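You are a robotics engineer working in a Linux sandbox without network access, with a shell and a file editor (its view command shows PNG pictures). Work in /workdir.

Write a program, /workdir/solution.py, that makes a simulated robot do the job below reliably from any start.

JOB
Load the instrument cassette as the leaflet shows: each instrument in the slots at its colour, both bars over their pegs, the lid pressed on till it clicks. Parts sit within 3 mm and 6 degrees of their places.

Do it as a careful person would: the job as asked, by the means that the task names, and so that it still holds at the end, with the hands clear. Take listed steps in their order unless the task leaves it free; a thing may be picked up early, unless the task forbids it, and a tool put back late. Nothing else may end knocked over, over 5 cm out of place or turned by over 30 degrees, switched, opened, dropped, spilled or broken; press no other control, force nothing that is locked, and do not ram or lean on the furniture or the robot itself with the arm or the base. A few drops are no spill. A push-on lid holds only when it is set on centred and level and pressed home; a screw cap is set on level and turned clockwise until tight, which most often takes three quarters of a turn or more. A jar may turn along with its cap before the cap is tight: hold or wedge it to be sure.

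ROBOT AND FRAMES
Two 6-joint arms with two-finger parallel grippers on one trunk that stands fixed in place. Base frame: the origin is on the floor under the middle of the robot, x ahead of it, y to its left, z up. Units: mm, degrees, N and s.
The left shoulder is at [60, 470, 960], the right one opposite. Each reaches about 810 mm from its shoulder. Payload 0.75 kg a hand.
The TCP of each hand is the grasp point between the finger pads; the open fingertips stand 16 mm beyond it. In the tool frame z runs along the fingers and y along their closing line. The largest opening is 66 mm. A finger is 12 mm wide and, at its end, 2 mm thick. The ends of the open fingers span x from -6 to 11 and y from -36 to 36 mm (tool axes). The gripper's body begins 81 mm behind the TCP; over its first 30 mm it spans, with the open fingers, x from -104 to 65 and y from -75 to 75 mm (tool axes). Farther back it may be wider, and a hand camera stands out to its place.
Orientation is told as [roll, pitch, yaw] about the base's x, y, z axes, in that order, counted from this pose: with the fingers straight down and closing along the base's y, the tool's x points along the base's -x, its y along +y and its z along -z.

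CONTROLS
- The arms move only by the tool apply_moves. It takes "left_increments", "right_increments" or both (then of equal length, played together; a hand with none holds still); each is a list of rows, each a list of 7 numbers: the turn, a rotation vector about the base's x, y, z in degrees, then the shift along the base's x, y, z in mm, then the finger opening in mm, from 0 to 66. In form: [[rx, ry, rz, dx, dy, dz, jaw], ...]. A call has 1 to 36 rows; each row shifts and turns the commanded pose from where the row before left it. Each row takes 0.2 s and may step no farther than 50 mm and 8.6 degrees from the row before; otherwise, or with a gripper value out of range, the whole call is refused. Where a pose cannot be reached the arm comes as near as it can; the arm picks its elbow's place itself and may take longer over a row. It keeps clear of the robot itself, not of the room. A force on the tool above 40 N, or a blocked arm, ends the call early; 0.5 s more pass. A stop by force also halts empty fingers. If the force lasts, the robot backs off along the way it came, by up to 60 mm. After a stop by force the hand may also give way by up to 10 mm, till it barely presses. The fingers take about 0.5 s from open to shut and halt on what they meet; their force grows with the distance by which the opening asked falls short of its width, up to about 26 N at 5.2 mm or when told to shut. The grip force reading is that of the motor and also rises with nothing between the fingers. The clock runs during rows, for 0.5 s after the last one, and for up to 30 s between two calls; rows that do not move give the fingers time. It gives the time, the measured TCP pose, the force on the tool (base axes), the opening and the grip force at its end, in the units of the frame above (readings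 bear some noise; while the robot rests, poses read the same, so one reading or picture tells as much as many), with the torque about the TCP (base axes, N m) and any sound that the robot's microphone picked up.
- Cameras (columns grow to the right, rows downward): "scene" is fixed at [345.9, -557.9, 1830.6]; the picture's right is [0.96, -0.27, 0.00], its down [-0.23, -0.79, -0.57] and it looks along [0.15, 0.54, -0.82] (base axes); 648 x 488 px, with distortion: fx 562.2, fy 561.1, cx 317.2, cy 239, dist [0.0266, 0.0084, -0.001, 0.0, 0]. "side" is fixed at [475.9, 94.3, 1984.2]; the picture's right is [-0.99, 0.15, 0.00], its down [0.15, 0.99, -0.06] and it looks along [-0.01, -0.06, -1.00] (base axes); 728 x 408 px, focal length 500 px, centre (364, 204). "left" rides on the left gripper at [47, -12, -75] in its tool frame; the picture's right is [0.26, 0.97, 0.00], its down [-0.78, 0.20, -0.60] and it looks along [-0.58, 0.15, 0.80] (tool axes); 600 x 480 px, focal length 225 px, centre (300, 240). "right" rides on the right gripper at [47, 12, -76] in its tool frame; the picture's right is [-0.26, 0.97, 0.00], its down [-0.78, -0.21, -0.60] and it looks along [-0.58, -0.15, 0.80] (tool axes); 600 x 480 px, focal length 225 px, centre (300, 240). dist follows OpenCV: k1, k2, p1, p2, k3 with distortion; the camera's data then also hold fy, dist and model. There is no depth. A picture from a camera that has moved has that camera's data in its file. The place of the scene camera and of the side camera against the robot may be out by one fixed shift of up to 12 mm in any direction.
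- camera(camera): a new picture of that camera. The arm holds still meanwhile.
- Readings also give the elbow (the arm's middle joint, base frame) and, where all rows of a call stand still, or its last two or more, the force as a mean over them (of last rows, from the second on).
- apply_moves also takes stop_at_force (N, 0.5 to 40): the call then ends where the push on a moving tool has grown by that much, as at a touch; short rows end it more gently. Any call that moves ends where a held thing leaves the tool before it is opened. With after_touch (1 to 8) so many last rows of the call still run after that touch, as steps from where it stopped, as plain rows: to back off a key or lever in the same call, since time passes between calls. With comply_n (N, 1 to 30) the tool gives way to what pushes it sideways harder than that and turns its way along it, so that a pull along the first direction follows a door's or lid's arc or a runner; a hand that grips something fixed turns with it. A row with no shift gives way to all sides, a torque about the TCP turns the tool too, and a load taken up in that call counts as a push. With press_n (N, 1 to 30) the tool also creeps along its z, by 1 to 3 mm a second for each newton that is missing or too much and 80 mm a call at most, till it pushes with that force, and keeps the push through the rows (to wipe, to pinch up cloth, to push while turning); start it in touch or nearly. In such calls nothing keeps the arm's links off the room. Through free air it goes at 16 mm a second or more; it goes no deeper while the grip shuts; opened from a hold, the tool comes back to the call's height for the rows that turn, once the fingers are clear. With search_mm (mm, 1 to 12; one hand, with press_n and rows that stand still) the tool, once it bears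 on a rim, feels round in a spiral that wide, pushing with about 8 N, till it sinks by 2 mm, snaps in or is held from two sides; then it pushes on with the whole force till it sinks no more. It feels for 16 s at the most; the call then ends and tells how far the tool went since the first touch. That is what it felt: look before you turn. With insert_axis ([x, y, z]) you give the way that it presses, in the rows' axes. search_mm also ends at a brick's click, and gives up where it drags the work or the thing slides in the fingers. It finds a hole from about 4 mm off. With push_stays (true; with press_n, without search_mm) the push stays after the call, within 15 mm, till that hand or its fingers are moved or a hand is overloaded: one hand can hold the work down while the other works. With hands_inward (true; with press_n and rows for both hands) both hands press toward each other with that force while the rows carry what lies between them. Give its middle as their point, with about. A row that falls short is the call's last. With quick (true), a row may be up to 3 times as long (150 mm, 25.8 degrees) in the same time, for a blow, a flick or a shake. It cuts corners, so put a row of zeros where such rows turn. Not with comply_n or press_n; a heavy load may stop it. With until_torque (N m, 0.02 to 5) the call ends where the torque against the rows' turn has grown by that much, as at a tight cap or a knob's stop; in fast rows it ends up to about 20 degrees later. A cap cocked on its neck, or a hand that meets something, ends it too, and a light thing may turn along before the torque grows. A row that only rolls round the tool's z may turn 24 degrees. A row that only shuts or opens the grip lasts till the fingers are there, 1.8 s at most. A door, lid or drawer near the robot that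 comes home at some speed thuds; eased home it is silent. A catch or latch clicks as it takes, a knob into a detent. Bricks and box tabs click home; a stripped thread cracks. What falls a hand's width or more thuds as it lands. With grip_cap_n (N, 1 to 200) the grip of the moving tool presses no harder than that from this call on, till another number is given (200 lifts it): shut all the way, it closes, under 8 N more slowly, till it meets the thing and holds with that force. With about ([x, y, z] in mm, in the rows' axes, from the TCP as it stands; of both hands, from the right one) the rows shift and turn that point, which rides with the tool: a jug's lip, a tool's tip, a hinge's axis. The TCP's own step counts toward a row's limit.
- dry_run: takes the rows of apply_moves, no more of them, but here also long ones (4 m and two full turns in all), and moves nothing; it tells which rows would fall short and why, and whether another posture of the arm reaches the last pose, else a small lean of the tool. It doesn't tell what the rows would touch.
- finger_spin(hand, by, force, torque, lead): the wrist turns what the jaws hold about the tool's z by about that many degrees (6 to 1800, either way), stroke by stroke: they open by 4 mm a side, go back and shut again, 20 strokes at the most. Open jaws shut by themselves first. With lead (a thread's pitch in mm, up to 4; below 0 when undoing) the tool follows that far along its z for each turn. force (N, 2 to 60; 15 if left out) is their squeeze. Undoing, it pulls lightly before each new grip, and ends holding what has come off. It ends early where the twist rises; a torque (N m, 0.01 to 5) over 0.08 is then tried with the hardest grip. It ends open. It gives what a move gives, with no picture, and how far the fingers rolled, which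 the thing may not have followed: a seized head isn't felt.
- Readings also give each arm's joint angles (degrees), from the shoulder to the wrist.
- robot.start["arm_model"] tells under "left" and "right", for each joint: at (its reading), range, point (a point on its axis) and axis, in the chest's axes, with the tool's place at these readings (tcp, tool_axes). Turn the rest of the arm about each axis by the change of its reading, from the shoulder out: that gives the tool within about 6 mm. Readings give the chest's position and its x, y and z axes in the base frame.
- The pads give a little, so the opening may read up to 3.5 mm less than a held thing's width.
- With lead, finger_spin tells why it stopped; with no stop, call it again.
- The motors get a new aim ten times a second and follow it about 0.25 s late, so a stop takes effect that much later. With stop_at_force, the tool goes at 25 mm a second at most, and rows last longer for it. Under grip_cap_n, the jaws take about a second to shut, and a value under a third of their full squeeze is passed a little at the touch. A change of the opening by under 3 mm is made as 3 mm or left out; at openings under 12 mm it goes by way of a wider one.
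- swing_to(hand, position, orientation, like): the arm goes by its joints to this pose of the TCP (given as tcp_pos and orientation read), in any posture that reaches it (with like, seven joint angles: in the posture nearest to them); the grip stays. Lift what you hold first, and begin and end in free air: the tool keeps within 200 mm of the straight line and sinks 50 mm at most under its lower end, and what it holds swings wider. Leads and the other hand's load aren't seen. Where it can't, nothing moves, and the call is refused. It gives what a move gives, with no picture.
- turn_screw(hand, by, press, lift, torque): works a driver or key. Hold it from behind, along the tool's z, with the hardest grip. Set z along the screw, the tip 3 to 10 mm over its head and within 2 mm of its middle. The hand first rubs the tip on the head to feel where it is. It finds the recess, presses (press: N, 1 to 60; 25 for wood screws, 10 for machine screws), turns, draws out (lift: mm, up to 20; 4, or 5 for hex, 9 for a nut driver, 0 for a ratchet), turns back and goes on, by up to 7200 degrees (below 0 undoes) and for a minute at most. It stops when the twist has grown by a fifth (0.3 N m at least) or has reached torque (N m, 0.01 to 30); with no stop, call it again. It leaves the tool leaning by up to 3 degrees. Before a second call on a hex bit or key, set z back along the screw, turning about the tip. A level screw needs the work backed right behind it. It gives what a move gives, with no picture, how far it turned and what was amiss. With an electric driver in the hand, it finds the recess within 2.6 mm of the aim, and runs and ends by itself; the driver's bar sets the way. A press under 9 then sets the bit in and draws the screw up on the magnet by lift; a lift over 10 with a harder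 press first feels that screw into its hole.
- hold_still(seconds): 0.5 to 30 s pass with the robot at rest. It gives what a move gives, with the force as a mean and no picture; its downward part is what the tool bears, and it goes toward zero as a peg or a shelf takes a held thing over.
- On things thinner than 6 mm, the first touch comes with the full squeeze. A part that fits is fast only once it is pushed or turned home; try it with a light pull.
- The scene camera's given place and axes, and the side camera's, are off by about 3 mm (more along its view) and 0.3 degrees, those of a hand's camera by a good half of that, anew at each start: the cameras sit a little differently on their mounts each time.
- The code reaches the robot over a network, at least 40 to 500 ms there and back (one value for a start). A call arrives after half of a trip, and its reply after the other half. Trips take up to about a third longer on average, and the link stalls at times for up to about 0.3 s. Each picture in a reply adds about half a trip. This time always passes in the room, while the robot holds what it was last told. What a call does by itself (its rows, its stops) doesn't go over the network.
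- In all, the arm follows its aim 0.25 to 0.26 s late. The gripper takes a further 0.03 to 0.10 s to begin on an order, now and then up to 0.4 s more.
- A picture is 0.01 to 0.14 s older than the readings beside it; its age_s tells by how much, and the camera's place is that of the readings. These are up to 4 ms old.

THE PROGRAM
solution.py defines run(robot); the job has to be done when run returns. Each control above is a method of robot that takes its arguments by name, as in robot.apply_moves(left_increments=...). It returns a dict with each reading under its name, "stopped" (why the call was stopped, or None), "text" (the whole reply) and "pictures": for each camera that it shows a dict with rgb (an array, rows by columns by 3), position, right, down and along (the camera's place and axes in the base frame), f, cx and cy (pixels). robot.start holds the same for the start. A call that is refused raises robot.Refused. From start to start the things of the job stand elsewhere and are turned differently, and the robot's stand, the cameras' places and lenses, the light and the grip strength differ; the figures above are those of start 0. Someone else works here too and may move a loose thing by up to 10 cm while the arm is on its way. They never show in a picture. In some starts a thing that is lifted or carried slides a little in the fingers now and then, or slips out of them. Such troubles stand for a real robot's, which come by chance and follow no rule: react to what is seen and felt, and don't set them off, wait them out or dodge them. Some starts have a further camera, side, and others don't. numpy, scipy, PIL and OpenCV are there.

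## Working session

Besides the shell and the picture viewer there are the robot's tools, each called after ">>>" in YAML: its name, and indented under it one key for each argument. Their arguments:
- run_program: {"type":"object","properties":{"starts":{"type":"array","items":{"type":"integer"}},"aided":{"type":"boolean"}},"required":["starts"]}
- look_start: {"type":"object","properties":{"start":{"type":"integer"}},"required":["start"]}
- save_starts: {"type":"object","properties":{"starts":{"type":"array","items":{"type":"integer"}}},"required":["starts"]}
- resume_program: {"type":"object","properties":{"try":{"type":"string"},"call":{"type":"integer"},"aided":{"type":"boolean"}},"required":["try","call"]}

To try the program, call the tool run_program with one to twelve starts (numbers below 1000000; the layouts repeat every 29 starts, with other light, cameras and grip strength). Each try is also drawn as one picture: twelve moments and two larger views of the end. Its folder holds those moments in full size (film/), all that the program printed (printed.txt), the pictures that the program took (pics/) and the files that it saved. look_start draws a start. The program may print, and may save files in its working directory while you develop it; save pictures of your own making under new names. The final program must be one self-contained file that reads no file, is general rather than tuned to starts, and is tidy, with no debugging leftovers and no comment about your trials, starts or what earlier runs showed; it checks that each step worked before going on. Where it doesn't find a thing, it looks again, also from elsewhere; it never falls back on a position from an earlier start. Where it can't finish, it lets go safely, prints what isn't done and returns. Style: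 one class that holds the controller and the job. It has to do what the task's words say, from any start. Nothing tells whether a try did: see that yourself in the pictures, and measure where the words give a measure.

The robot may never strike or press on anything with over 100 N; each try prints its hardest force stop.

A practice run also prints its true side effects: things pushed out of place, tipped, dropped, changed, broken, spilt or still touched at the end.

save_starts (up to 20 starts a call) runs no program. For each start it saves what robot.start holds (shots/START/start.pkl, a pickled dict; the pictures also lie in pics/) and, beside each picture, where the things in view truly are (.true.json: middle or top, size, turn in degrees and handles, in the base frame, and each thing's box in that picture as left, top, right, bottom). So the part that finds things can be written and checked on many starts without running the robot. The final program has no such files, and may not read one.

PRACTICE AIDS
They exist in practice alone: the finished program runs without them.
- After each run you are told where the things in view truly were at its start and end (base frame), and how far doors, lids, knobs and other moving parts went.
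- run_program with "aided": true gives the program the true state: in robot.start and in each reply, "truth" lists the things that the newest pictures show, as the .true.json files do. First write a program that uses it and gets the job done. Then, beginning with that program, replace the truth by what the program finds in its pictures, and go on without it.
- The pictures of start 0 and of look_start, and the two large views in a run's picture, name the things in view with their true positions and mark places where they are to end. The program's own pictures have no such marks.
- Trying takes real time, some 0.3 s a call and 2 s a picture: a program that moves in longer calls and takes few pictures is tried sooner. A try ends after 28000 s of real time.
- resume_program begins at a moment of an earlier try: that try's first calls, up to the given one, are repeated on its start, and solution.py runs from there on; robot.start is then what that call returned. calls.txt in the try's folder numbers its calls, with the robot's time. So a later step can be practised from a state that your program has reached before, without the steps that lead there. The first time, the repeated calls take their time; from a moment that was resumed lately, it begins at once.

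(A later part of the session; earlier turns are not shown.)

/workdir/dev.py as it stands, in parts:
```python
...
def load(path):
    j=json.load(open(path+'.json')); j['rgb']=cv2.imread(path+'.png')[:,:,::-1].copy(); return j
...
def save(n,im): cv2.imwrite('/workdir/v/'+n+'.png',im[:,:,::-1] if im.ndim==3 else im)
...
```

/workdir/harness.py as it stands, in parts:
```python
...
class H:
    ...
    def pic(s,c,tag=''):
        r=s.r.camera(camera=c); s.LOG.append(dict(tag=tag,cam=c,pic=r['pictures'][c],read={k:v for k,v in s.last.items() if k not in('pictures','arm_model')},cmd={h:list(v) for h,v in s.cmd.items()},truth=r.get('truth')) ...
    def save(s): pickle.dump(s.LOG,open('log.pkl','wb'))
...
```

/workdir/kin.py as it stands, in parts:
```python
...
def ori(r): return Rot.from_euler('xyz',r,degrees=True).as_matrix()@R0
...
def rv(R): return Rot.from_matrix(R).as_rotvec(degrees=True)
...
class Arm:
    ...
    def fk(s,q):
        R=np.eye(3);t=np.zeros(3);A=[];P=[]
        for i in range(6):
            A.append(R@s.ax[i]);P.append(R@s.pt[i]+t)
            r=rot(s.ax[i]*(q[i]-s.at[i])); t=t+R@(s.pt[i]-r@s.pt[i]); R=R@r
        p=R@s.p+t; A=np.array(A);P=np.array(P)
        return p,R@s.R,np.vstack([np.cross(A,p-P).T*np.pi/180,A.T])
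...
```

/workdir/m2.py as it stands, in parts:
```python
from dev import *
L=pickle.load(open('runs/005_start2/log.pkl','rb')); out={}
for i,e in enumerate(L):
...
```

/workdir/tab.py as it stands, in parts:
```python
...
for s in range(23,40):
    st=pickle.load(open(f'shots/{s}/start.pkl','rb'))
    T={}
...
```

View /workdir/v/a.png

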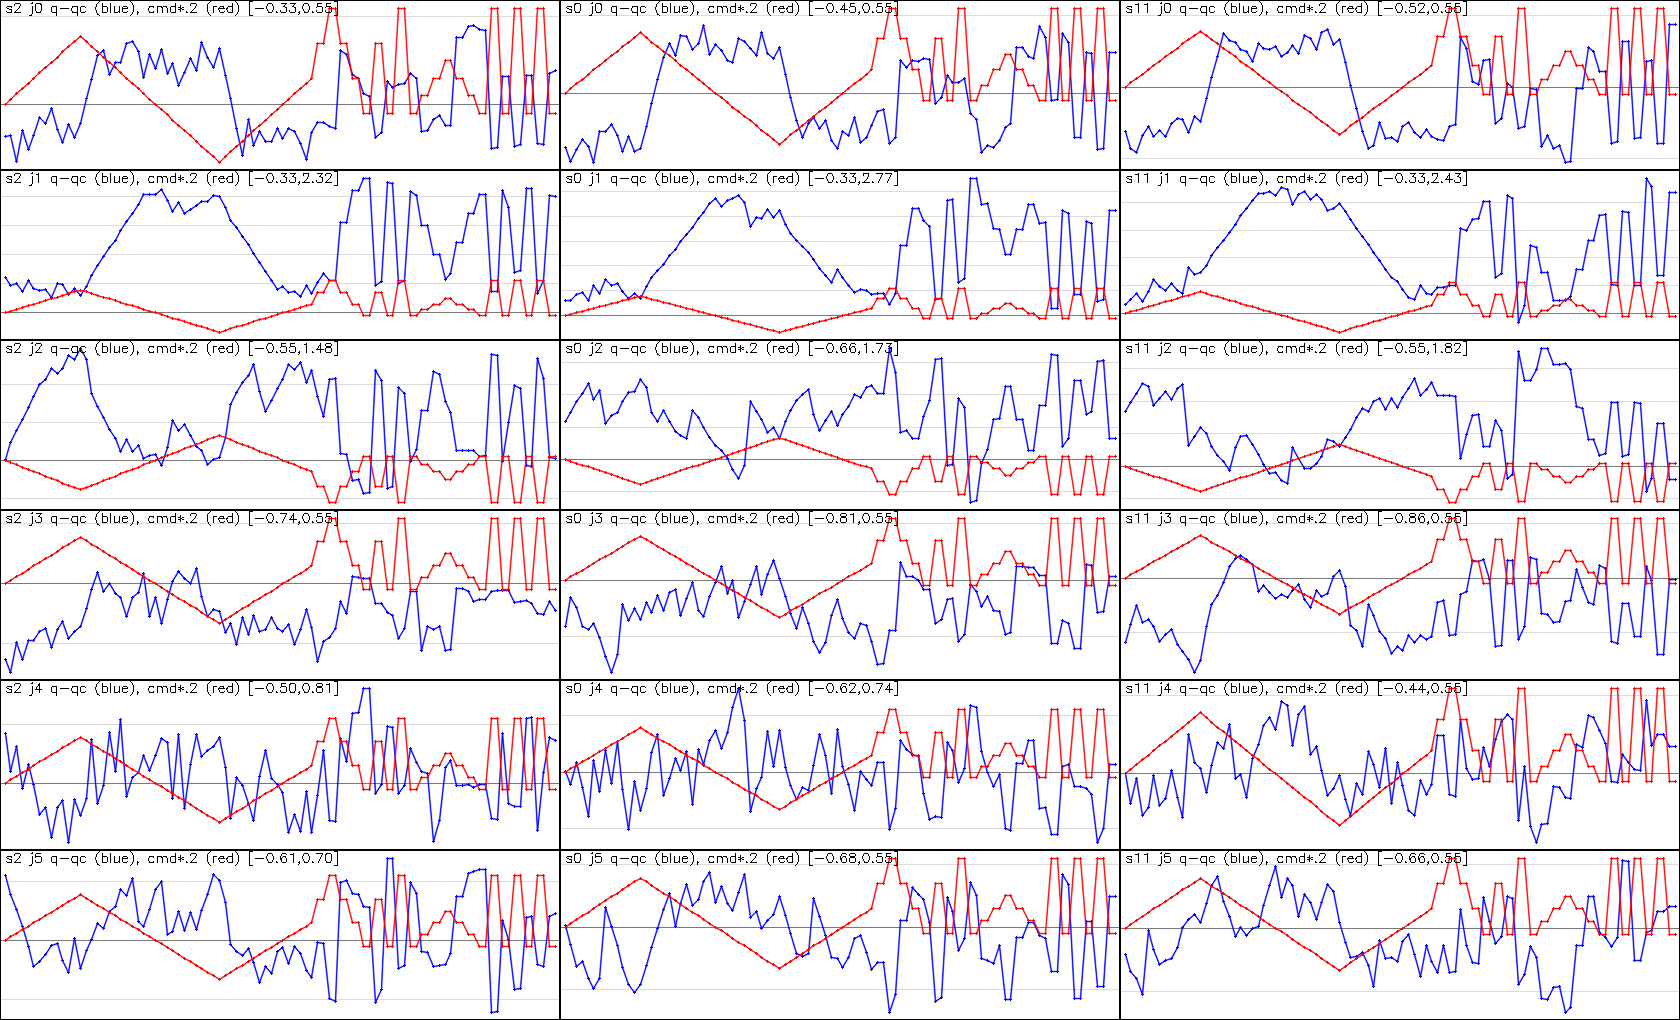

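```bash
cd /workdir && cat > f2.py <<'E'
import pickle,numpy as np,sys
from kin import *
np.set_printoptions(precision=2,suppress=True,linewidth=200,floatmode='fixed',sign=' ')
m,D=pickle.load(open(sys.argv[1]+'/D.pkl','rb')); a=Arm({'arm_model':m},'left')
prev=None
for tag,qc,r in D[int(sys.argv[2]):int(sys.argv[3])]:
    q=np.array(r['left_joint angles'])[J]; p=np.array(r['left_tcp_pos']); R=ori(r['left_orientation'])
    pp,RR,Jc=a.fk(q); e=np.r_[p-pp,rv(R@RR.T)]; w=np.r_[[1/.15]*3,[1/.06]*3]
    A=np.vstack([Jc*w[:,None],np.eye(6)/.05]); q=q+np.linalg.lstsq(A,np.r_[e*w,np.zeros(6)],rcond=None)[0]
    pc,Rc,_=a.fk(qc)
    tau=(Jc[:3].T@r['left_wrist_force'])*180/np.pi/1000+Jc[3:].T@r['left_moment']
    if prev is not None: print(tag[:4],'%5.2f'%(qc-prev[1])[0],'dq',q-prev[0],'e',q-qc,'tau',tau[:3],'ep',np.round(p-pc,1))
    prev=q,qc
E
python3 f2.py runs/006_start0 0 54
```

```text
slow  0.15 dq [ 0.06  0.15 -0.01  0.41  0.04 -0.00] e [-0.44  0.31  0.73 -0.15 -0.11 -0.14] tau [-0.30  0.08  0.35] ep [ 2.40  4.40 -8.00]
slow  0.15 dq [ 0.23  0.26  0.02  0.06  0.34 -0.02] e [-0.37  0.42  0.89 -0.24  0.09 -0.31] tau [ 0.25 -0.38  0.73] ep [  1.10   4.70 -10.50]
slow  0.15 dq [ 0.22  0.19 -0.02 -0.02 -0.07  0.19] e [-0.30  0.46  1.03 -0.41 -0.13 -0.27] tau [ 0.22  0.18  0.63] ep [  1.40   4.30 -11.90]
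slow  0.15 dq [ 0.11 -0.01  0.00  0.13 -0.11  0.02] e [-0.34  0.30  1.18 -0.43 -0.40 -0.41] tau [ 0.13  0.06  0.68] ep [  2.00   4.70 -11.10]
slow  0.15 dq [ 0.05  0.45 -0.40  0.20  0.65  0.07] e [-0.45  0.60  0.93 -0.38  0.10 -0.49] tau [ 0.76  0.34  1.35] ep [  1.90   5.50 -12.90]
slow  0.15 dq [ 0.35 -0.00 -0.01  0.02 -0.13  0.23] e [-0.25  0.45  1.07 -0.51 -0.17 -0.41] tau [ 0.32 -0.02  0.83] ep [  1.10   4.20 -12.10]
slow  0.15 dq [ 0.15  0.42 -0.66 -0.01  0.52  0.71] e [-0.25  0.72  0.56 -0.67  0.19  0.16] tau [ 0.80  0.55  1.52] ep [  1.50   4.10 -12.40]
slow  0.15 dq [ 0.20  0.04 -0.03  0.01 -0.14 -0.01] e [-0.20  0.61  0.68 -0.81 -0.10  0.00] tau [-0.32 -0.31  0.00] ep [  2.00   3.90 -12.00]
slow  0.15 dq [ 0.07  0.19 -0.11  0.30  0.52  0.00] e [-0.28  0.64  0.72 -0.66  0.27 -0.15] tau [ 0.15  0.18  1.11] ep [  1.30   4.70 -12.60]
slow  0.15 dq [ 0.05 -0.00  0.02  0.59 -0.28 -0.02] e [-0.38  0.49  0.89 -0.21 -0.16 -0.32] tau [ 0.05 -0.95 -0.08] ep [  2.10   4.20 -11.00]
slow  0.15 dq [ 0.25  0.01 -0.00  0.01 -0.20  0.01] e [-0.28  0.35  1.04 -0.36 -0.51 -0.46] tau [-0.42 -0.22 -0.34] ep [  2.30   3.60 -10.40]
slow  0.15 dq [ 0.05  0.24 -0.14  0.26  0.58  0.09] e [-0.38  0.45  1.05 -0.25 -0.08 -0.52] tau [ 0.30 -0.25  0.76] ep [  1.60   4.60 -11.60]
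slow  0.15 dq [ 0.17  0.06  0.04  0.05 -0.11  0.21] e [-0.36  0.35  1.23 -0.35 -0.34 -0.46] tau [ 0.04  0.15  0.76] ep [  1.90   4.60 -11.80]
slow -0.15 dq [-0.01  0.09  0.03  0.01  0.04  0.01] e [-0.22  0.59  1.11 -0.19 -0.15 -0.30] tau [ 0.82  0.10  1.10] ep [  0.30   3.30 -13.40]
slow -0.15 dq [-0.00  0.02 -0.23 -0.24  0.17 -0.01] e [-0.07  0.76  0.73 -0.28  0.17 -0.16] tau [ 0.32  0.12  1.19] ep [ -0.60   2.20 -13.10]
slow -0.15 dq [ 0.01 -0.00  0.01  0.00  0.01  0.00] e [ 0.09  0.90  0.59 -0.13  0.33 -0.01] tau [ 0.16 -0.09  0.33] ep [ -2.10   0.70 -13.60]
slow -0.15 dq [-0.01 -0.02  0.32 -0.28 -0.69  0.00] e [ 0.23  1.03  0.75 -0.26 -0.21  0.14] tau [-0.33 -0.71 -1.11] ep [ -1.70  -0.50 -15.70]
slow -0.15 dq [-0.06  0.02 -0.01  0.01 -0.00 -0.02] e [ 0.32  1.20  0.59 -0.11 -0.06  0.27] tau [-0.07 -0.19 -0.50] ep [ -2.70  -1.70 -16.30]
slow -0.15 dq [-0.23 -0.02 -0.00 -0.13  0.03 -0.42] e [ 0.24  1.33  0.44 -0.08  0.12  0.00] tau [-0.14 -0.02 -0.65] ep [ -2.20  -1.30 -16.80]
slow -0.15 dq [-0.02  0.01  0.08 -0.38 -0.25  0.03] e [ 0.37  1.49  0.37 -0.31  0.01  0.19] tau [ 0.28 -0.24 -0.98] ep [ -2.20  -2.10 -18.30]
slow -0.15 dq [-0.16 -0.01  0.10 -0.00  0.02 -0.00] e [ 0.36  1.63  0.32 -0.17  0.18  0.34] tau [-0.24 -0.07 -0.66] ep [ -2.70  -2.30 -19.30]
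slow -0.15 dq [-0.23 -0.01  0.59 -0.00 -0.61 -0.31] e [ 0.28  1.77  0.76 -0.02 -0.28  0.18] tau [-0.93  0.36 -0.86] ep [ -1.90  -1.90 -22.90]
slow -0.15 dq [-0.11  0.04  0.05 -0.40  0.33 -0.11] e [ 0.32  1.95  0.66 -0.27  0.20  0.22] tau [-0.17  0.86  0.54] ep [ -2.90  -1.20 -25.00]
slow -0.15 dq [-0.03 -0.03 -0.01 -0.20 -0.28 -0.01] e [ 0.44  2.08  0.49 -0.32  0.07  0.36] tau [-0.73  0.53 -0.66] ep [ -2.80  -2.40 -25.20]
slow -0.15 dq [-0.34  0.02 -0.01  0.02  0.06 -0.08] e [ 0.25  2.25  0.34 -0.14  0.28  0.43] tau [-0.51  1.18  0.44] ep [ -1.90  -1.60 -25.90]
slow -0.15 dq [-0.09 -0.04  0.02 -0.02 -0.06 -0.39] e [ 0.32  2.36  0.21 -0.02  0.37  0.19] tau [-0.23  0.43 -0.66] ep [ -2.50  -2.40 -26.00]
slow -0.15 dq [-0.19 -0.31  0.08 -0.01 -0.31 -0.02] e [ 0.28  2.20  0.14  0.12  0.21  0.32] tau [-0.93 -0.10 -1.31] ep [ -1.80  -2.70 -23.60]
slow -0.15 dq [-0.22 -0.03  0.02 -0.38 -0.01 -0.29] e [ 0.21  2.32  0.01 -0.12  0.35  0.19] tau [-0.47  0.03 -0.92] ep [ -0.90  -1.90 -24.60]
slow -0.15 dq [-0.16 -0.11 -0.02 -0.04  0.07 -0.20] e [ 0.20  2.35 -0.16 -0.00  0.57  0.13] tau [-0.69  0.20 -1.04] ep [ -1.20  -2.00 -23.80]
slow -0.15 dq [ 0.01 -0.10  0.02 -0.48  0.02 -0.01] e [ 0.35  2.41 -0.29 -0.33  0.74  0.27] tau [-0.18  0.40 -0.57] ep [ -2.00  -2.40 -24.30]
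slow -0.15 dq [-0.17 -0.28  0.35 -0.01 -0.44 -0.00] e [ 0.34  2.28 -0.09 -0.19  0.46  0.42] tau [-0.66 -0.16 -1.37] ep [ -1.70  -2.80 -23.70]
slow -0.15 dq [-0.20 -0.63  1.14  0.00 -0.96 -0.50] e [ 0.29  1.80  0.90 -0.04 -0.35  0.07] tau [-0.41  0.12 -1.10] ep [ -1.90  -1.90 -24.10]
slow -0.15 dq [-0.19  0.04 -0.01  0.01  0.06 -0.10] e [ 0.25  1.98  0.74  0.12 -0.14  0.13] tau [-0.28  0.04 -0.83] ep [ -1.90  -2.10 -25.00]
slow -0.15 dq [-0.00 -0.18  0.02 -0.40 -0.05 -0.29] e [ 0.39  1.96  0.61 -0.12 -0.04 -0.01] tau [-0.58  0.22 -1.01] ep [ -2.70  -2.60 -24.30]
slow -0.15 dq [-0.28  0.03 -0.04  0.02  0.25 -0.09] e [ 0.26  2.14  0.42  0.05  0.36  0.05] tau [ 0.17  0.57 -0.04] ep [ -2.50  -2.00 -25.10]
slow -0.15 dq [-0.19 -0.32  0.22 -0.03 -0.46 -0.10] e [ 0.22  1.97  0.50  0.18  0.05  0.10] tau [-0.61 -0.38 -1.46] ep [ -1.80  -2.20 -23.30]
slow -0.15 dq [-0.07  0.00 -0.02 -0.31  0.17 -0.01] e [ 0.30  2.12  0.33  0.02  0.37  0.25] tau [ 0.49  0.05 -0.91] ep [ -2.50  -2.30 -24.40]
slow  0.15 dq [-0.02 -0.15  0.11 -0.01 -0.17  0.00] e [ 0.12  1.83  0.59 -0.14  0.04  0.10] tau [-0.36  0.28 -0.59] ep [ -0.90  -0.40 -22.90]
slow  0.15 dq [-0.00 -0.02  0.02 -0.01 -0.02 -0.00] e [-0.03  1.66  0.76 -0.30 -0.12 -0.05] tau [-0.36 -0.31 -0.94] ep [  0.50   1.20 -22.40]
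slow  0.15 dq [ 0.00  0.01  0.01  0.02  0.03 -0.00] e [-0.18  1.52  0.91 -0.43 -0.25 -0.21] tau [-0.15  0.20 -0.41] ep [  1.70   2.80 -22.00]
slow  0.15 dq [ 0.04  0.03 -0.05  0.34  0.26  0.13] e [-0.29  1.40  1.01 -0.24 -0.14 -0.23] tau [-0.08  0.72  0.67] ep [  1.50   3.50 -21.20]
slow  0.15 dq [ 0.24  0.02 -0.07  0.01  0.13  0.17] e [-0.20  1.27  1.09 -0.38 -0.16 -0.21] tau [ 0.44  0.72  0.84] ep [  0.80   3.30 -20.60]
slow  0.15 dq [ 0.19  0.01 -0.54 -0.01  0.37  0.59] e [-0.16  1.12  0.70 -0.54  0.06  0.23] tau [ 0.51  0.68  1.17] ep [  1.00   3.00 -17.10]
slow  0.15 dq [ 0.08 -0.02 -0.40  0.06  0.42  0.00] e [-0.23  0.95  0.45 -0.64  0.33  0.08] tau [ 0.37  0.52  1.32] ep [  1.40   3.80 -14.10]
slow  0.15 dq [ 0.20  0.01 -0.01  0.23 -0.04 -0.00] e [-0.18  0.82  0.60 -0.55  0.14 -0.07] tau [ 0.39  0.21  0.59] ep [  1.00   3.30 -13.30]
slow  0.15 dq [ 0.02 -0.00  0.00  0.39 -0.19 -0.02] e [-0.31  0.66  0.75 -0.31 -0.19 -0.24] tau [ 0.41 -0.26  0.13] ep [  2.20   3.50 -12.00]
slow  0.15 dq [ 0.10  0.41 -0.36  0.29  0.72  0.14] e [-0.36  0.92  0.53 -0.17  0.38 -0.25] tau [ 0.52  1.00  1.62] ep [  1.20   3.90 -13.60]
slow  0.15 dq [ 0.26 -0.01  0.01 -0.01 -0.17  0.08] e [-0.25  0.76  0.70 -0.33  0.05 -0.32] tau [-0.13  0.10  0.25] ep [  1.20   3.50 -12.90]
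slow  0.15 dq [ 0.12 -0.00 -0.02  0.02 -0.01  0.23] e [-0.28  0.61  0.82 -0.46 -0.11 -0.24] tau [ 0.33  0.39  1.47] ep [  1.70   3.90 -12.20]
slow  0.15 dq [ 0.27  0.01  0.03  0.10 -0.08  0.31] e [-0.16  0.47  1.00 -0.51 -0.34 -0.09] tau [-0.01 -0.56  0.00] ep [  1.10   3.30 -11.80]
slow  0.15 dq [-0.01  0.20 -0.19  0.28  0.49  0.17] e [-0.32  0.52  0.96 -0.38  0.01 -0.07] tau [ 0.46 -0.46  0.85] ep [  1.20   4.60 -12.20]
slow  0.15 dq [ 0.19  0.13  0.00  0.13  0.08  0.02] e [-0.28  0.50  1.11 -0.40 -0.07 -0.20] tau [ 0.17  1.20  1.73] ep [  0.70   4.50 -13.00]
slow  0.15 dq [ 0.23  0.07 -0.11  0.01  0.10  0.02] e [-0.21  0.42  1.15 -0.54 -0.12 -0.34] tau [ 0.09  0.43  1.41] ep [  0.40   4.30 -12.60]
```

```bash
cd /workdir; python3 - <<'E'
from dev import *
L=pickle.load(open('runs/005_start2/log.pkl','rb'))
ims=[]
for i in (7,1,2,5,6):
    a=L[i]['pic']['rgb'][150:260,190:400].astype(float); a=np.clip((a/255)**0.5*255,0,255).astype(np.uint8)
    a=cv2.resize(a,None,fx=4,fy=4,interpolation=cv2.INTER_CUBIC); cv2.putText(a,str(L[i]['read']['left_grip_width']),(5,20),0,.7,(255,0,0),2); ims.append(a)
S=[pickle.load(open(f'shots/{s}/start.pkl','rb'))['pictures']['left']['rgb'].astype(float) for s in range(40)]
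m=np.mean(S,0)[150:260,190:400]; ims.append(cv2.resize(np.clip((m/255)**.5*255,0,255).astype(np.uint8),None,fx=4,fy=4,interpolation=cv2.INTER_CUBIC))
save('a',np.vstack([np.hstack(ims[i:i+2]) for i in(0,2,4)]))
a=[np.clip((L[i]['pic']['rgb']/255)**.5*255,0,255).astype(np.uint8) for i in(7,6)]
save('b',cv2.resize(np.hstack(a)[140:],None,fx=1.5,fy=1.5,interpolation=cv2.INTER_CUBIC))
E
```

```text
(no output)
```

View /workdir/v/a.png

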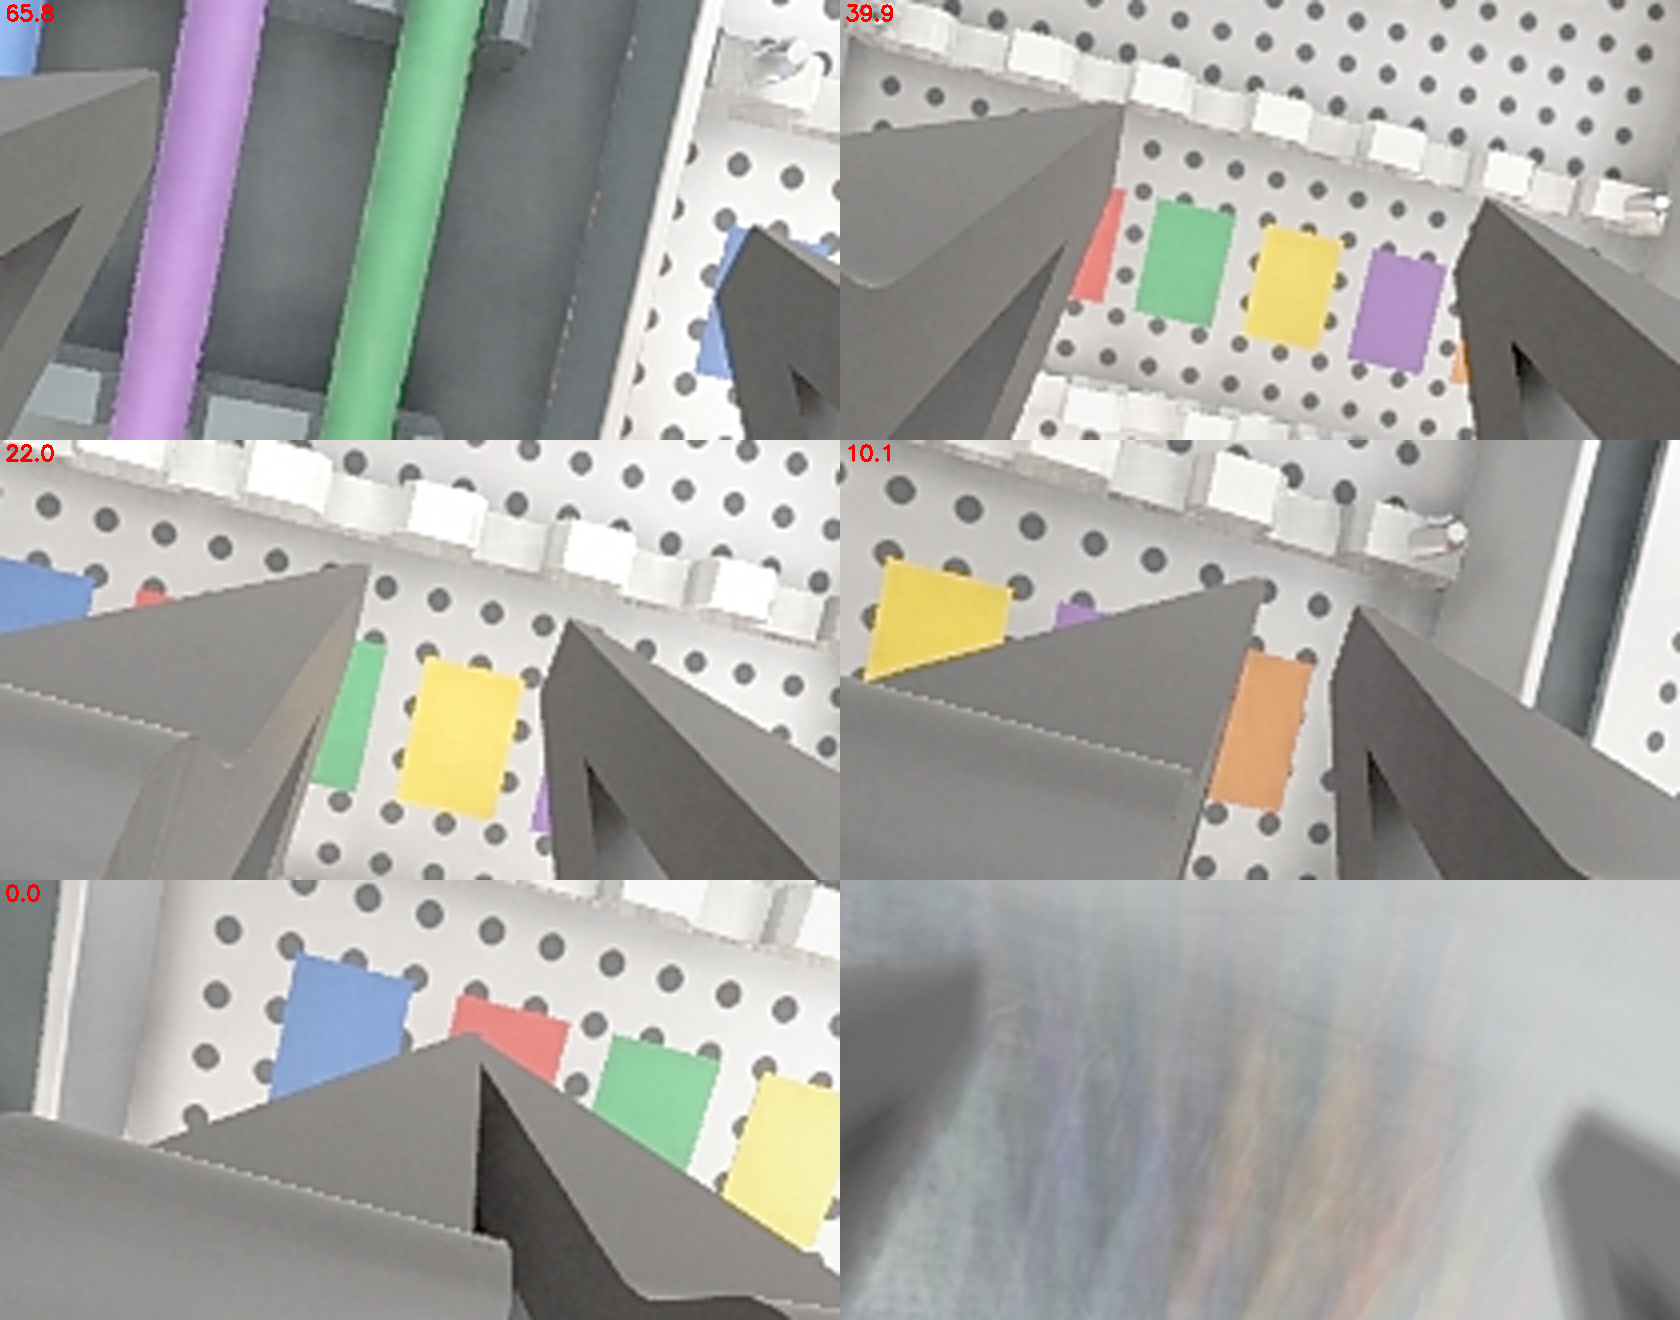

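View /workdir/v/b.png

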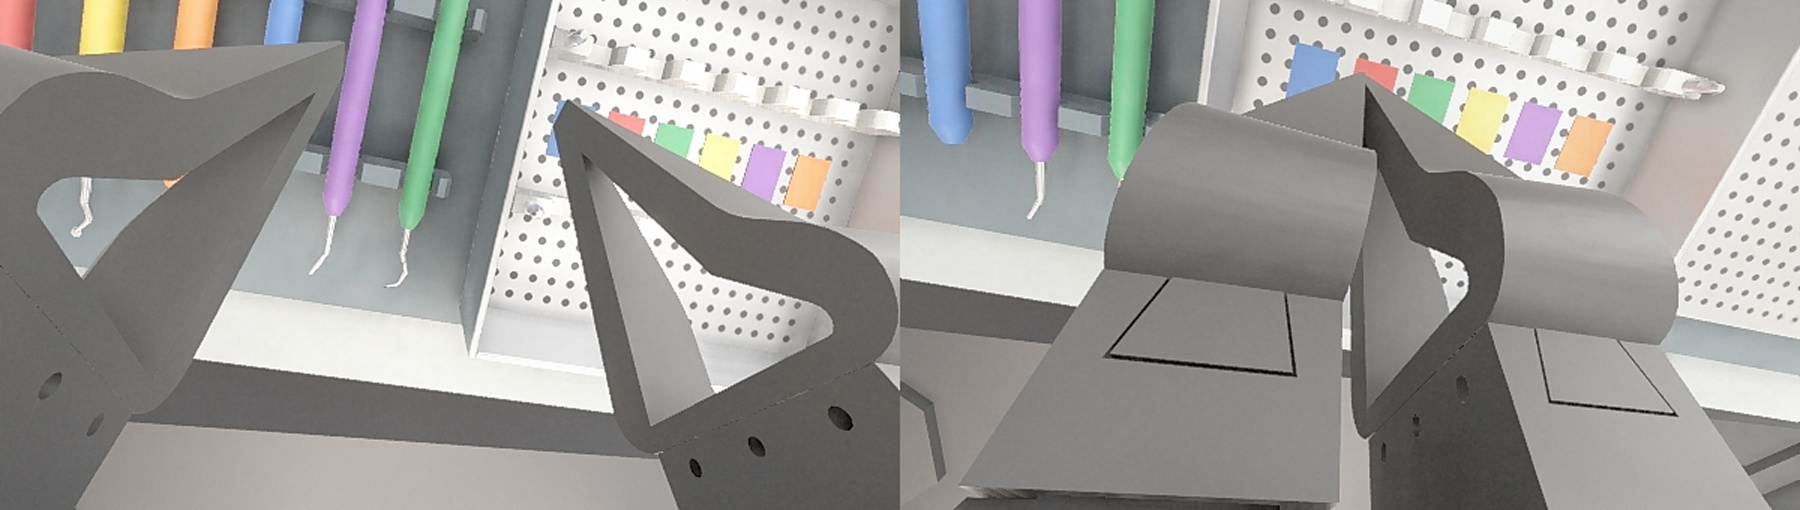

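```bash
cd /workdir && ls && cat kin.py && cat harness.py && cat dev.py
```

```text
body.py
dev.py
f1.py
f2.py
grid.py
harness.py
kin.py
m1.pkl
m1.py
m2.pkl
m2.py
m3.pkl
m3.py
mlog.py
mont.py
pics
runs
shots
solution.py
start0
tab.py
v
import numpy as np
from scipy.spatial.transform import Rotation as Rot
R0=np.diag([-1.,1,-1])
def ori(r): return Rot.from_euler('xyz',r,degrees=True).as_matrix()@R0
def rpy(R): return Rot.from_matrix(R@R0).as_euler('xyz',degrees=True)
def unit(v): v=np.array(v,float); return v/np.linalg.norm(v)
def rot(v): return Rot.from_rotvec(v,degrees=True).as_matrix()
def rv(R): return Rot.from_matrix(R).as_rotvec(degrees=True)
J=[0,1,3,4,5,6]
class Arm:
    def __init__(s,st,h):
        m=st['arm_model'][h]; s.o=np.array([0,0,960.])
        s.at=np.array(m['at'])[J]; s.pt=np.array(m['point'])[J]+s.o; s.ax=np.array([unit(a) for a in np.array(m['axis'])[J]])
        s.rng=np.array(m['range'])[J]; s.p=np.array(m['tcp'])+s.o; u,_,v=np.linalg.svd(np.array(m['tool_axes']).T); s.R=u@v
    def fk(s,q):
        R=np.eye(3);t=np.zeros(3);A=[];P=[]
        for i in range(6):
            A.append(R@s.ax[i]);P.append(R@s.pt[i]+t)
            r=rot(s.ax[i]*(q[i]-s.at[i])); t=t+R@(s.pt[i]-r@s.pt[i]); R=R@r
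        p=R@s.p+t; A=np.array(A);P=np.array(P)
        return p,R@s.R,np.vstack([np.cross(A,p-P).T*np.pi/180,A.T])
    def ik(s,p,R,q):
        q=np.array(q,float)
        for _ in range(100):
            a,b,Jc=s.fk(q); e=np.r_[p-a,rv(R@b.T)]
            if np.abs(e).max()<1e-3: break
            d=np.linalg.solve(Jc.T@Jc+1e-3*np.eye(6),Jc.T@e); q=np.clip(q+d*min(1,10/np.abs(d).max()),s.rng[:,0],s.rng[:,1])
        return q,np.abs(e).max()
import pickle
class H:
    def __init__(s,robot):
        s.r=robot; s.st=robot.start; s.last=robot.start; s.LOG=[]
        s.arm={h:Arm(s.st,h) for h in('left','right')}
        s.cmd={h:s.pose(h) for h in('left','right')}; s.jaw=dict(left=66,right=66)
        s.T={t['name']:t for t in s.st.get('truth',[])}
    def pose(s,h): return [np.array(s.last[h+'_tcp_pos']),ori(s.last[h+'_orientation'])]
    def q(s,h): return np.array(s.last[h+'_joint angles'])[J]
    def rep(s,h,tag=''):
        p,R=s.pose(h); r=s.last
        print(tag,h,'t',r['time_s'],'cmd',np.round(s.cmd[h][0],1),'err',np.round(p-s.cmd[h][0],1),np.round(rv(R@s.cmd[h][1].T),1),'q',s.q(h),'F',r[h+'_wrist_force'],'w',r[h+'_grip_width'],r['stopped'] or '')
    def move(s,h,p,R=None,jaw=None,step=25,still=1,**kw):
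        p=np.array(p,float); R=s.cmd[h][1] if R is None else R
        if jaw is not None: s.jaw[h]=jaw
        d=p-s.cmd[h][0]; v=rv(R@s.cmd[h][1].T)
        n=int(max(1,np.ceil(np.linalg.norm(d)/step),np.ceil(np.linalg.norm(v)/6)))
        rows=[list(v/n)+list(d/n)+[s.jaw[h]]]*n+[[0]*6+[s.jaw[h]]]*still
        s.last=s.r.apply_moves(**{h+'_increments':rows},**kw); s.cmd[h]=[p,R]; s.rep(h); return s.last
    def swing(s,h,p,R,like):
        q,e=s.arm[h].ik(np.array(p,float),R,like)
        s.last=s.r.swing_to(hand=h,position=list(map(float,p)),orientation=list(map(float,rpy(R))),like=list(map(float,np.insert(q,2,0))))
        s.cmd[h]=[np.array(p,float),R]; s.rep(h,'swing')
    def pic(s,c,tag=''):
        r=s.r.camera(camera=c); s.LOG.append(dict(tag=tag,cam=c,pic=r['pictures'][c],read={k:v for k,v in s.last.items() if k not in('pictures','arm_model')},cmd={h:list(v) for h,v in s.cmd.items()},truth=r.get('truth')))
    def save(s): pickle.dump(s.LOG,open('log.pkl','wb'))
def tool(z,x):
    z=unit(z); x=unit(np.array(x,float)-z*np.dot(x,z)); return np.array([x,np.cross(z,x),z]).T
import numpy as np, cv2, json, pickle
from scipy.spatial.transform import Rotation as Rot
from scipy.optimize import least_squares
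def load(path):
    j=json.load(open(path+'.json')); j['rgb']=cv2.imread(path+'.png')[:,:,::-1].copy(); return j
class Cam:
    def __init__(s,p,R=None,t=None):
        s.p=p; s.rgb=p['rgb']
        s.R=np.array([p['right'],p['down'],p['along']],float).T if R is None else R
        u,_,v=np.linalg.svd(s.R); s.R=u@v
        s.t=np.array(p['position'],float) if t is None else t
        s.K=np.array([[p['f'],0,p['cx']-.5],[0,p.get('fy',p['f']),p['cy']-.5],[0,0,1]])
        s.dist=np.array(p.get('dist',[0,0,0,0,0]),float)
    def proj(s,P):
        P=np.asarray(P,float); q=(P-s.t)@s.R; z=np.maximum(q[...,2],1e-3); x=q[...,0]/z; y=q[...,1]/z
        k1,k2,p1,p2,k3=s.dist; r=x*x+y*y; g=1+k1*r+k2*r*r+k3*r**3
        xd=x*g+2*p1*x*y+p2*(r+2*x*x); yd=y*g+p1*(r+2*y*y)+2*p2*x*y
        return np.stack([xd*s.K[0,0]+s.K[0,2],yd*s.K[1,1]+s.K[1,2]],-1)
    def ray(s,uv):
        uv=np.asarray(uv,float); n=cv2.undistortPoints(uv.reshape(-1,1,2),s.K,s.dist).reshape(uv.shape)
        d=np.concatenate([n,np.ones(n.shape[:-1]+(1,))],-1)@s.R.T
        return d/np.linalg.norm(d,axis=-1,keepdims=True)
    def onz(s,uv,z):
        d=s.ray(uv); return s.t+d*((z-s.t[2])/d[...,2:3])
    def inframe(s,R,t):
        return Cam(s.p,R.T@s.R,R.T@(s.t-t))
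    def ortho(s,z,xr,yr,res):
        # image: right = -y, down = -x
        xs=np.arange(xr[1],xr[0],-res); ys=np.arange(yr[1],yr[0],-res)
        X,Y=np.meshgrid(xs,ys,indexing='ij'); uv=s.proj(np.stack([X,Y,X*0+z],-1)).astype(np.float32)
        return cv2.remap(s.rgb,uv[...,0],uv[...,1],cv2.INTER_CUBIC)
def Rz(a): return Rot.from_euler('z',a,degrees=True).as_matrix()
def save(n,im): cv2.imwrite('/workdir/v/'+n+'.png',im[:,:,::-1] if im.ndim==3 else im)
from scipy import ndimage as ndi
HUES=dict(red=0,orange=22,yellow=47,green=135,blue=220,purple=275)
def dots(rgb):
    g=rgb.astype(np.float32).mean(2); g=cv2.GaussianBlur(g,(0,0),0.6)
    bg=cv2.morphologyEx(g,cv2.MORPH_CLOSE,cv2.getStructuringElement(cv2.MORPH_ELLIPSE,(21,21)))
    d=1-g/(bg+1)
    n,lab,st,ce=cv2.connectedComponentsWithStats(((d>0.3)&(bg>60)).astype(np.uint8),connectivity=4)
    out=[]
    for i in range(1,n):
        x,y,w,h,a=st[i]
        if a<4 or a>350 or x<1 or y<1 or x+w>=g.shape[1] or y+h>=g.shape[0]: continue
        m=lab[y:y+h,x:x+w]==i; yy,xx=np.nonzero(m); wt=d[y:y+h,x:x+w][m]-0.25
        C=np.cov(xx,yy)+np.eye(2)/12
        if a<0.85*4*np.pi*np.sqrt(np.linalg.det(C)): continue
        ev=np.linalg.eigvalsh(C)
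        if ev[1]/ev[0]>12: continue
        out.append((x+(xx*wt).sum()/wt.sum(),y+(yy*wt).sum()/wt.sum(),a))
    return np.array(out)
def tagblobs(rgb):
    hsv=cv2.cvtColor(rgb.astype(np.float32)/255,cv2.COLOR_RGB2HSV); out={}
    for k,h in HUES.items():
        m=(np.abs((hsv[...,0]-h+180)%360-180)<(11 if k in('red','orange','yellow') else 22))&(hsv[...,1]>0.4)&(hsv[...,2]>0.2)
        n,lab,st,ce=cv2.connectedComponentsWithStats(m.astype(np.uint8))
        out[k]=[(ce[i],st[i,4]) for i in range(1,n) if st[i,4]>60]
    return out
def refine(cam,P,uv,loss='soft_l1',fs=0.3):
    def mk(x): return Cam(cam.p,Rot.from_rotvec(x[:3]).as_matrix()@cam.R,cam.t+x[3:])
    r=least_squares(lambda x:(mk(x).proj(P)-uv).ravel(),np.zeros(6),loss=loss,f_scale=fs,x_scale=[.01]*3+[1]*3)
    return mk(r.x),r.fun.reshape(-1,2)
from scipy.spatial import cKDTree
ORDER=['orange','purple','yellow','green','red','blue']
PITCH=9.5
G=np.array([[(i-8.5)*PITCH-0.75,(j-8.5)*PITCH+1.25,0] for i in range(18) for j in range(18)])
def locate(c0):
    tb=tagblobs(c0.rgb); d=[]
    for i,k in enumerate(ORDER):
        p=np.array([0,(i-2.5)*25,0])
        if not tb[k]: continue
        b=min(tb[k],key=lambda b:np.linalg.norm(b[0]-c0.proj(p)))
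        e=c0.onz(b[0],0)-p
        if np.linalg.norm(e)<25: d.append((p,e))
    D=dots(c0.rgb); D=D[c0.ray(D[:,:2])[:,2]<-0.1]; best=None; T=cKDTree(G)
    for p,e in d or [(np.array([40,40,0]),np.zeros(3))]:
      for yaw in(-3,0,3):
        c=c0.inframe(np.eye(3),e); c=Cam(c.p,Rz(yaw)@c.R,p+Rz(yaw)@(c.t-p))
        for rad in [25,35,50,70,100,150,200]:
            Q=c.onz(D[:,:2],0); dd,j=T.query(Q); s=(dd<(3.5 if rad<60 else 1.2))&(np.linalg.norm(Q-p,axis=1)<rad)
            if s.sum()>5: c,r=refine(c,G[j[s]],D[s,:2],fs=.5)
        if s.sum()>5 and(best is None or s.sum()>best[0]): best=(s.sum(),c,np.median(np.abs(r)))
    return best
def crop(c,P,segs=(),half=14,size=250,label=''):
    P=np.array(P,float); uv=c.proj(P); d=np.linalg.norm((P-c.t)@c.R[:,2]); k=size/(2*half*c.K[0,0]/d)
    M=np.array([[k,0,size/2-k*uv[0]],[0,k,size/2-k*uv[1]]]); im=cv2.warpAffine(c.rgb,M,(size,size),flags=cv2.INTER_CUBIC)
    for s in segs:
        q=(c.proj(np.array(s,float))-uv)*k+size/2
        if np.abs(q).max()<1e4: cv2.polylines(im,[np.round(q*16).astype(np.int32)],False,(255,0,0),1,cv2.LINE_AA,4)
    cv2.putText(im,str(label),(3,14),0,.5,(255,255,0),1)
    return im
def box(lo,hi):
    x0,y0,z0=lo;x1,y1,z1=hi
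    r=lambda z:[(x0,y0,z),(x1,y0,z),(x1,y1,z),(x0,y1,z),(x0,y0,z)]
    return [r(z0),r(z1)]+[[(x,y,z0),(x,y,z1)] for x in(x0,x1) for y in(y0,y1)]
def circ(p,r): a=np.linspace(0,2*np.pi,25); return np.array(p)+r*np.c_[np.cos(a),np.sin(a),a*0]
def tri(C,P,picks,half=14,size=250):
    P=np.array(P,float); A=np.zeros((3,3));b=np.zeros(3); rays=[]
    for k,xy in picks.items():
        c=C[k]; uv=c.proj(P); d=np.linalg.norm((P-c.t)@c.R[:,2]); s=size/(2*half*c.K[0,0]/d)
        r=c.ray(uv+(np.array(xy)-size/2)/s); M=np.eye(3)-np.outer(r,r); A+=M;b+=M@c.t; rays.append((M,c.t))
    X=np.linalg.solve(A,b); print(np.round(X,2),np.round([np.linalg.norm(M@(X-t)) for M,t in rays],2)); return X
```

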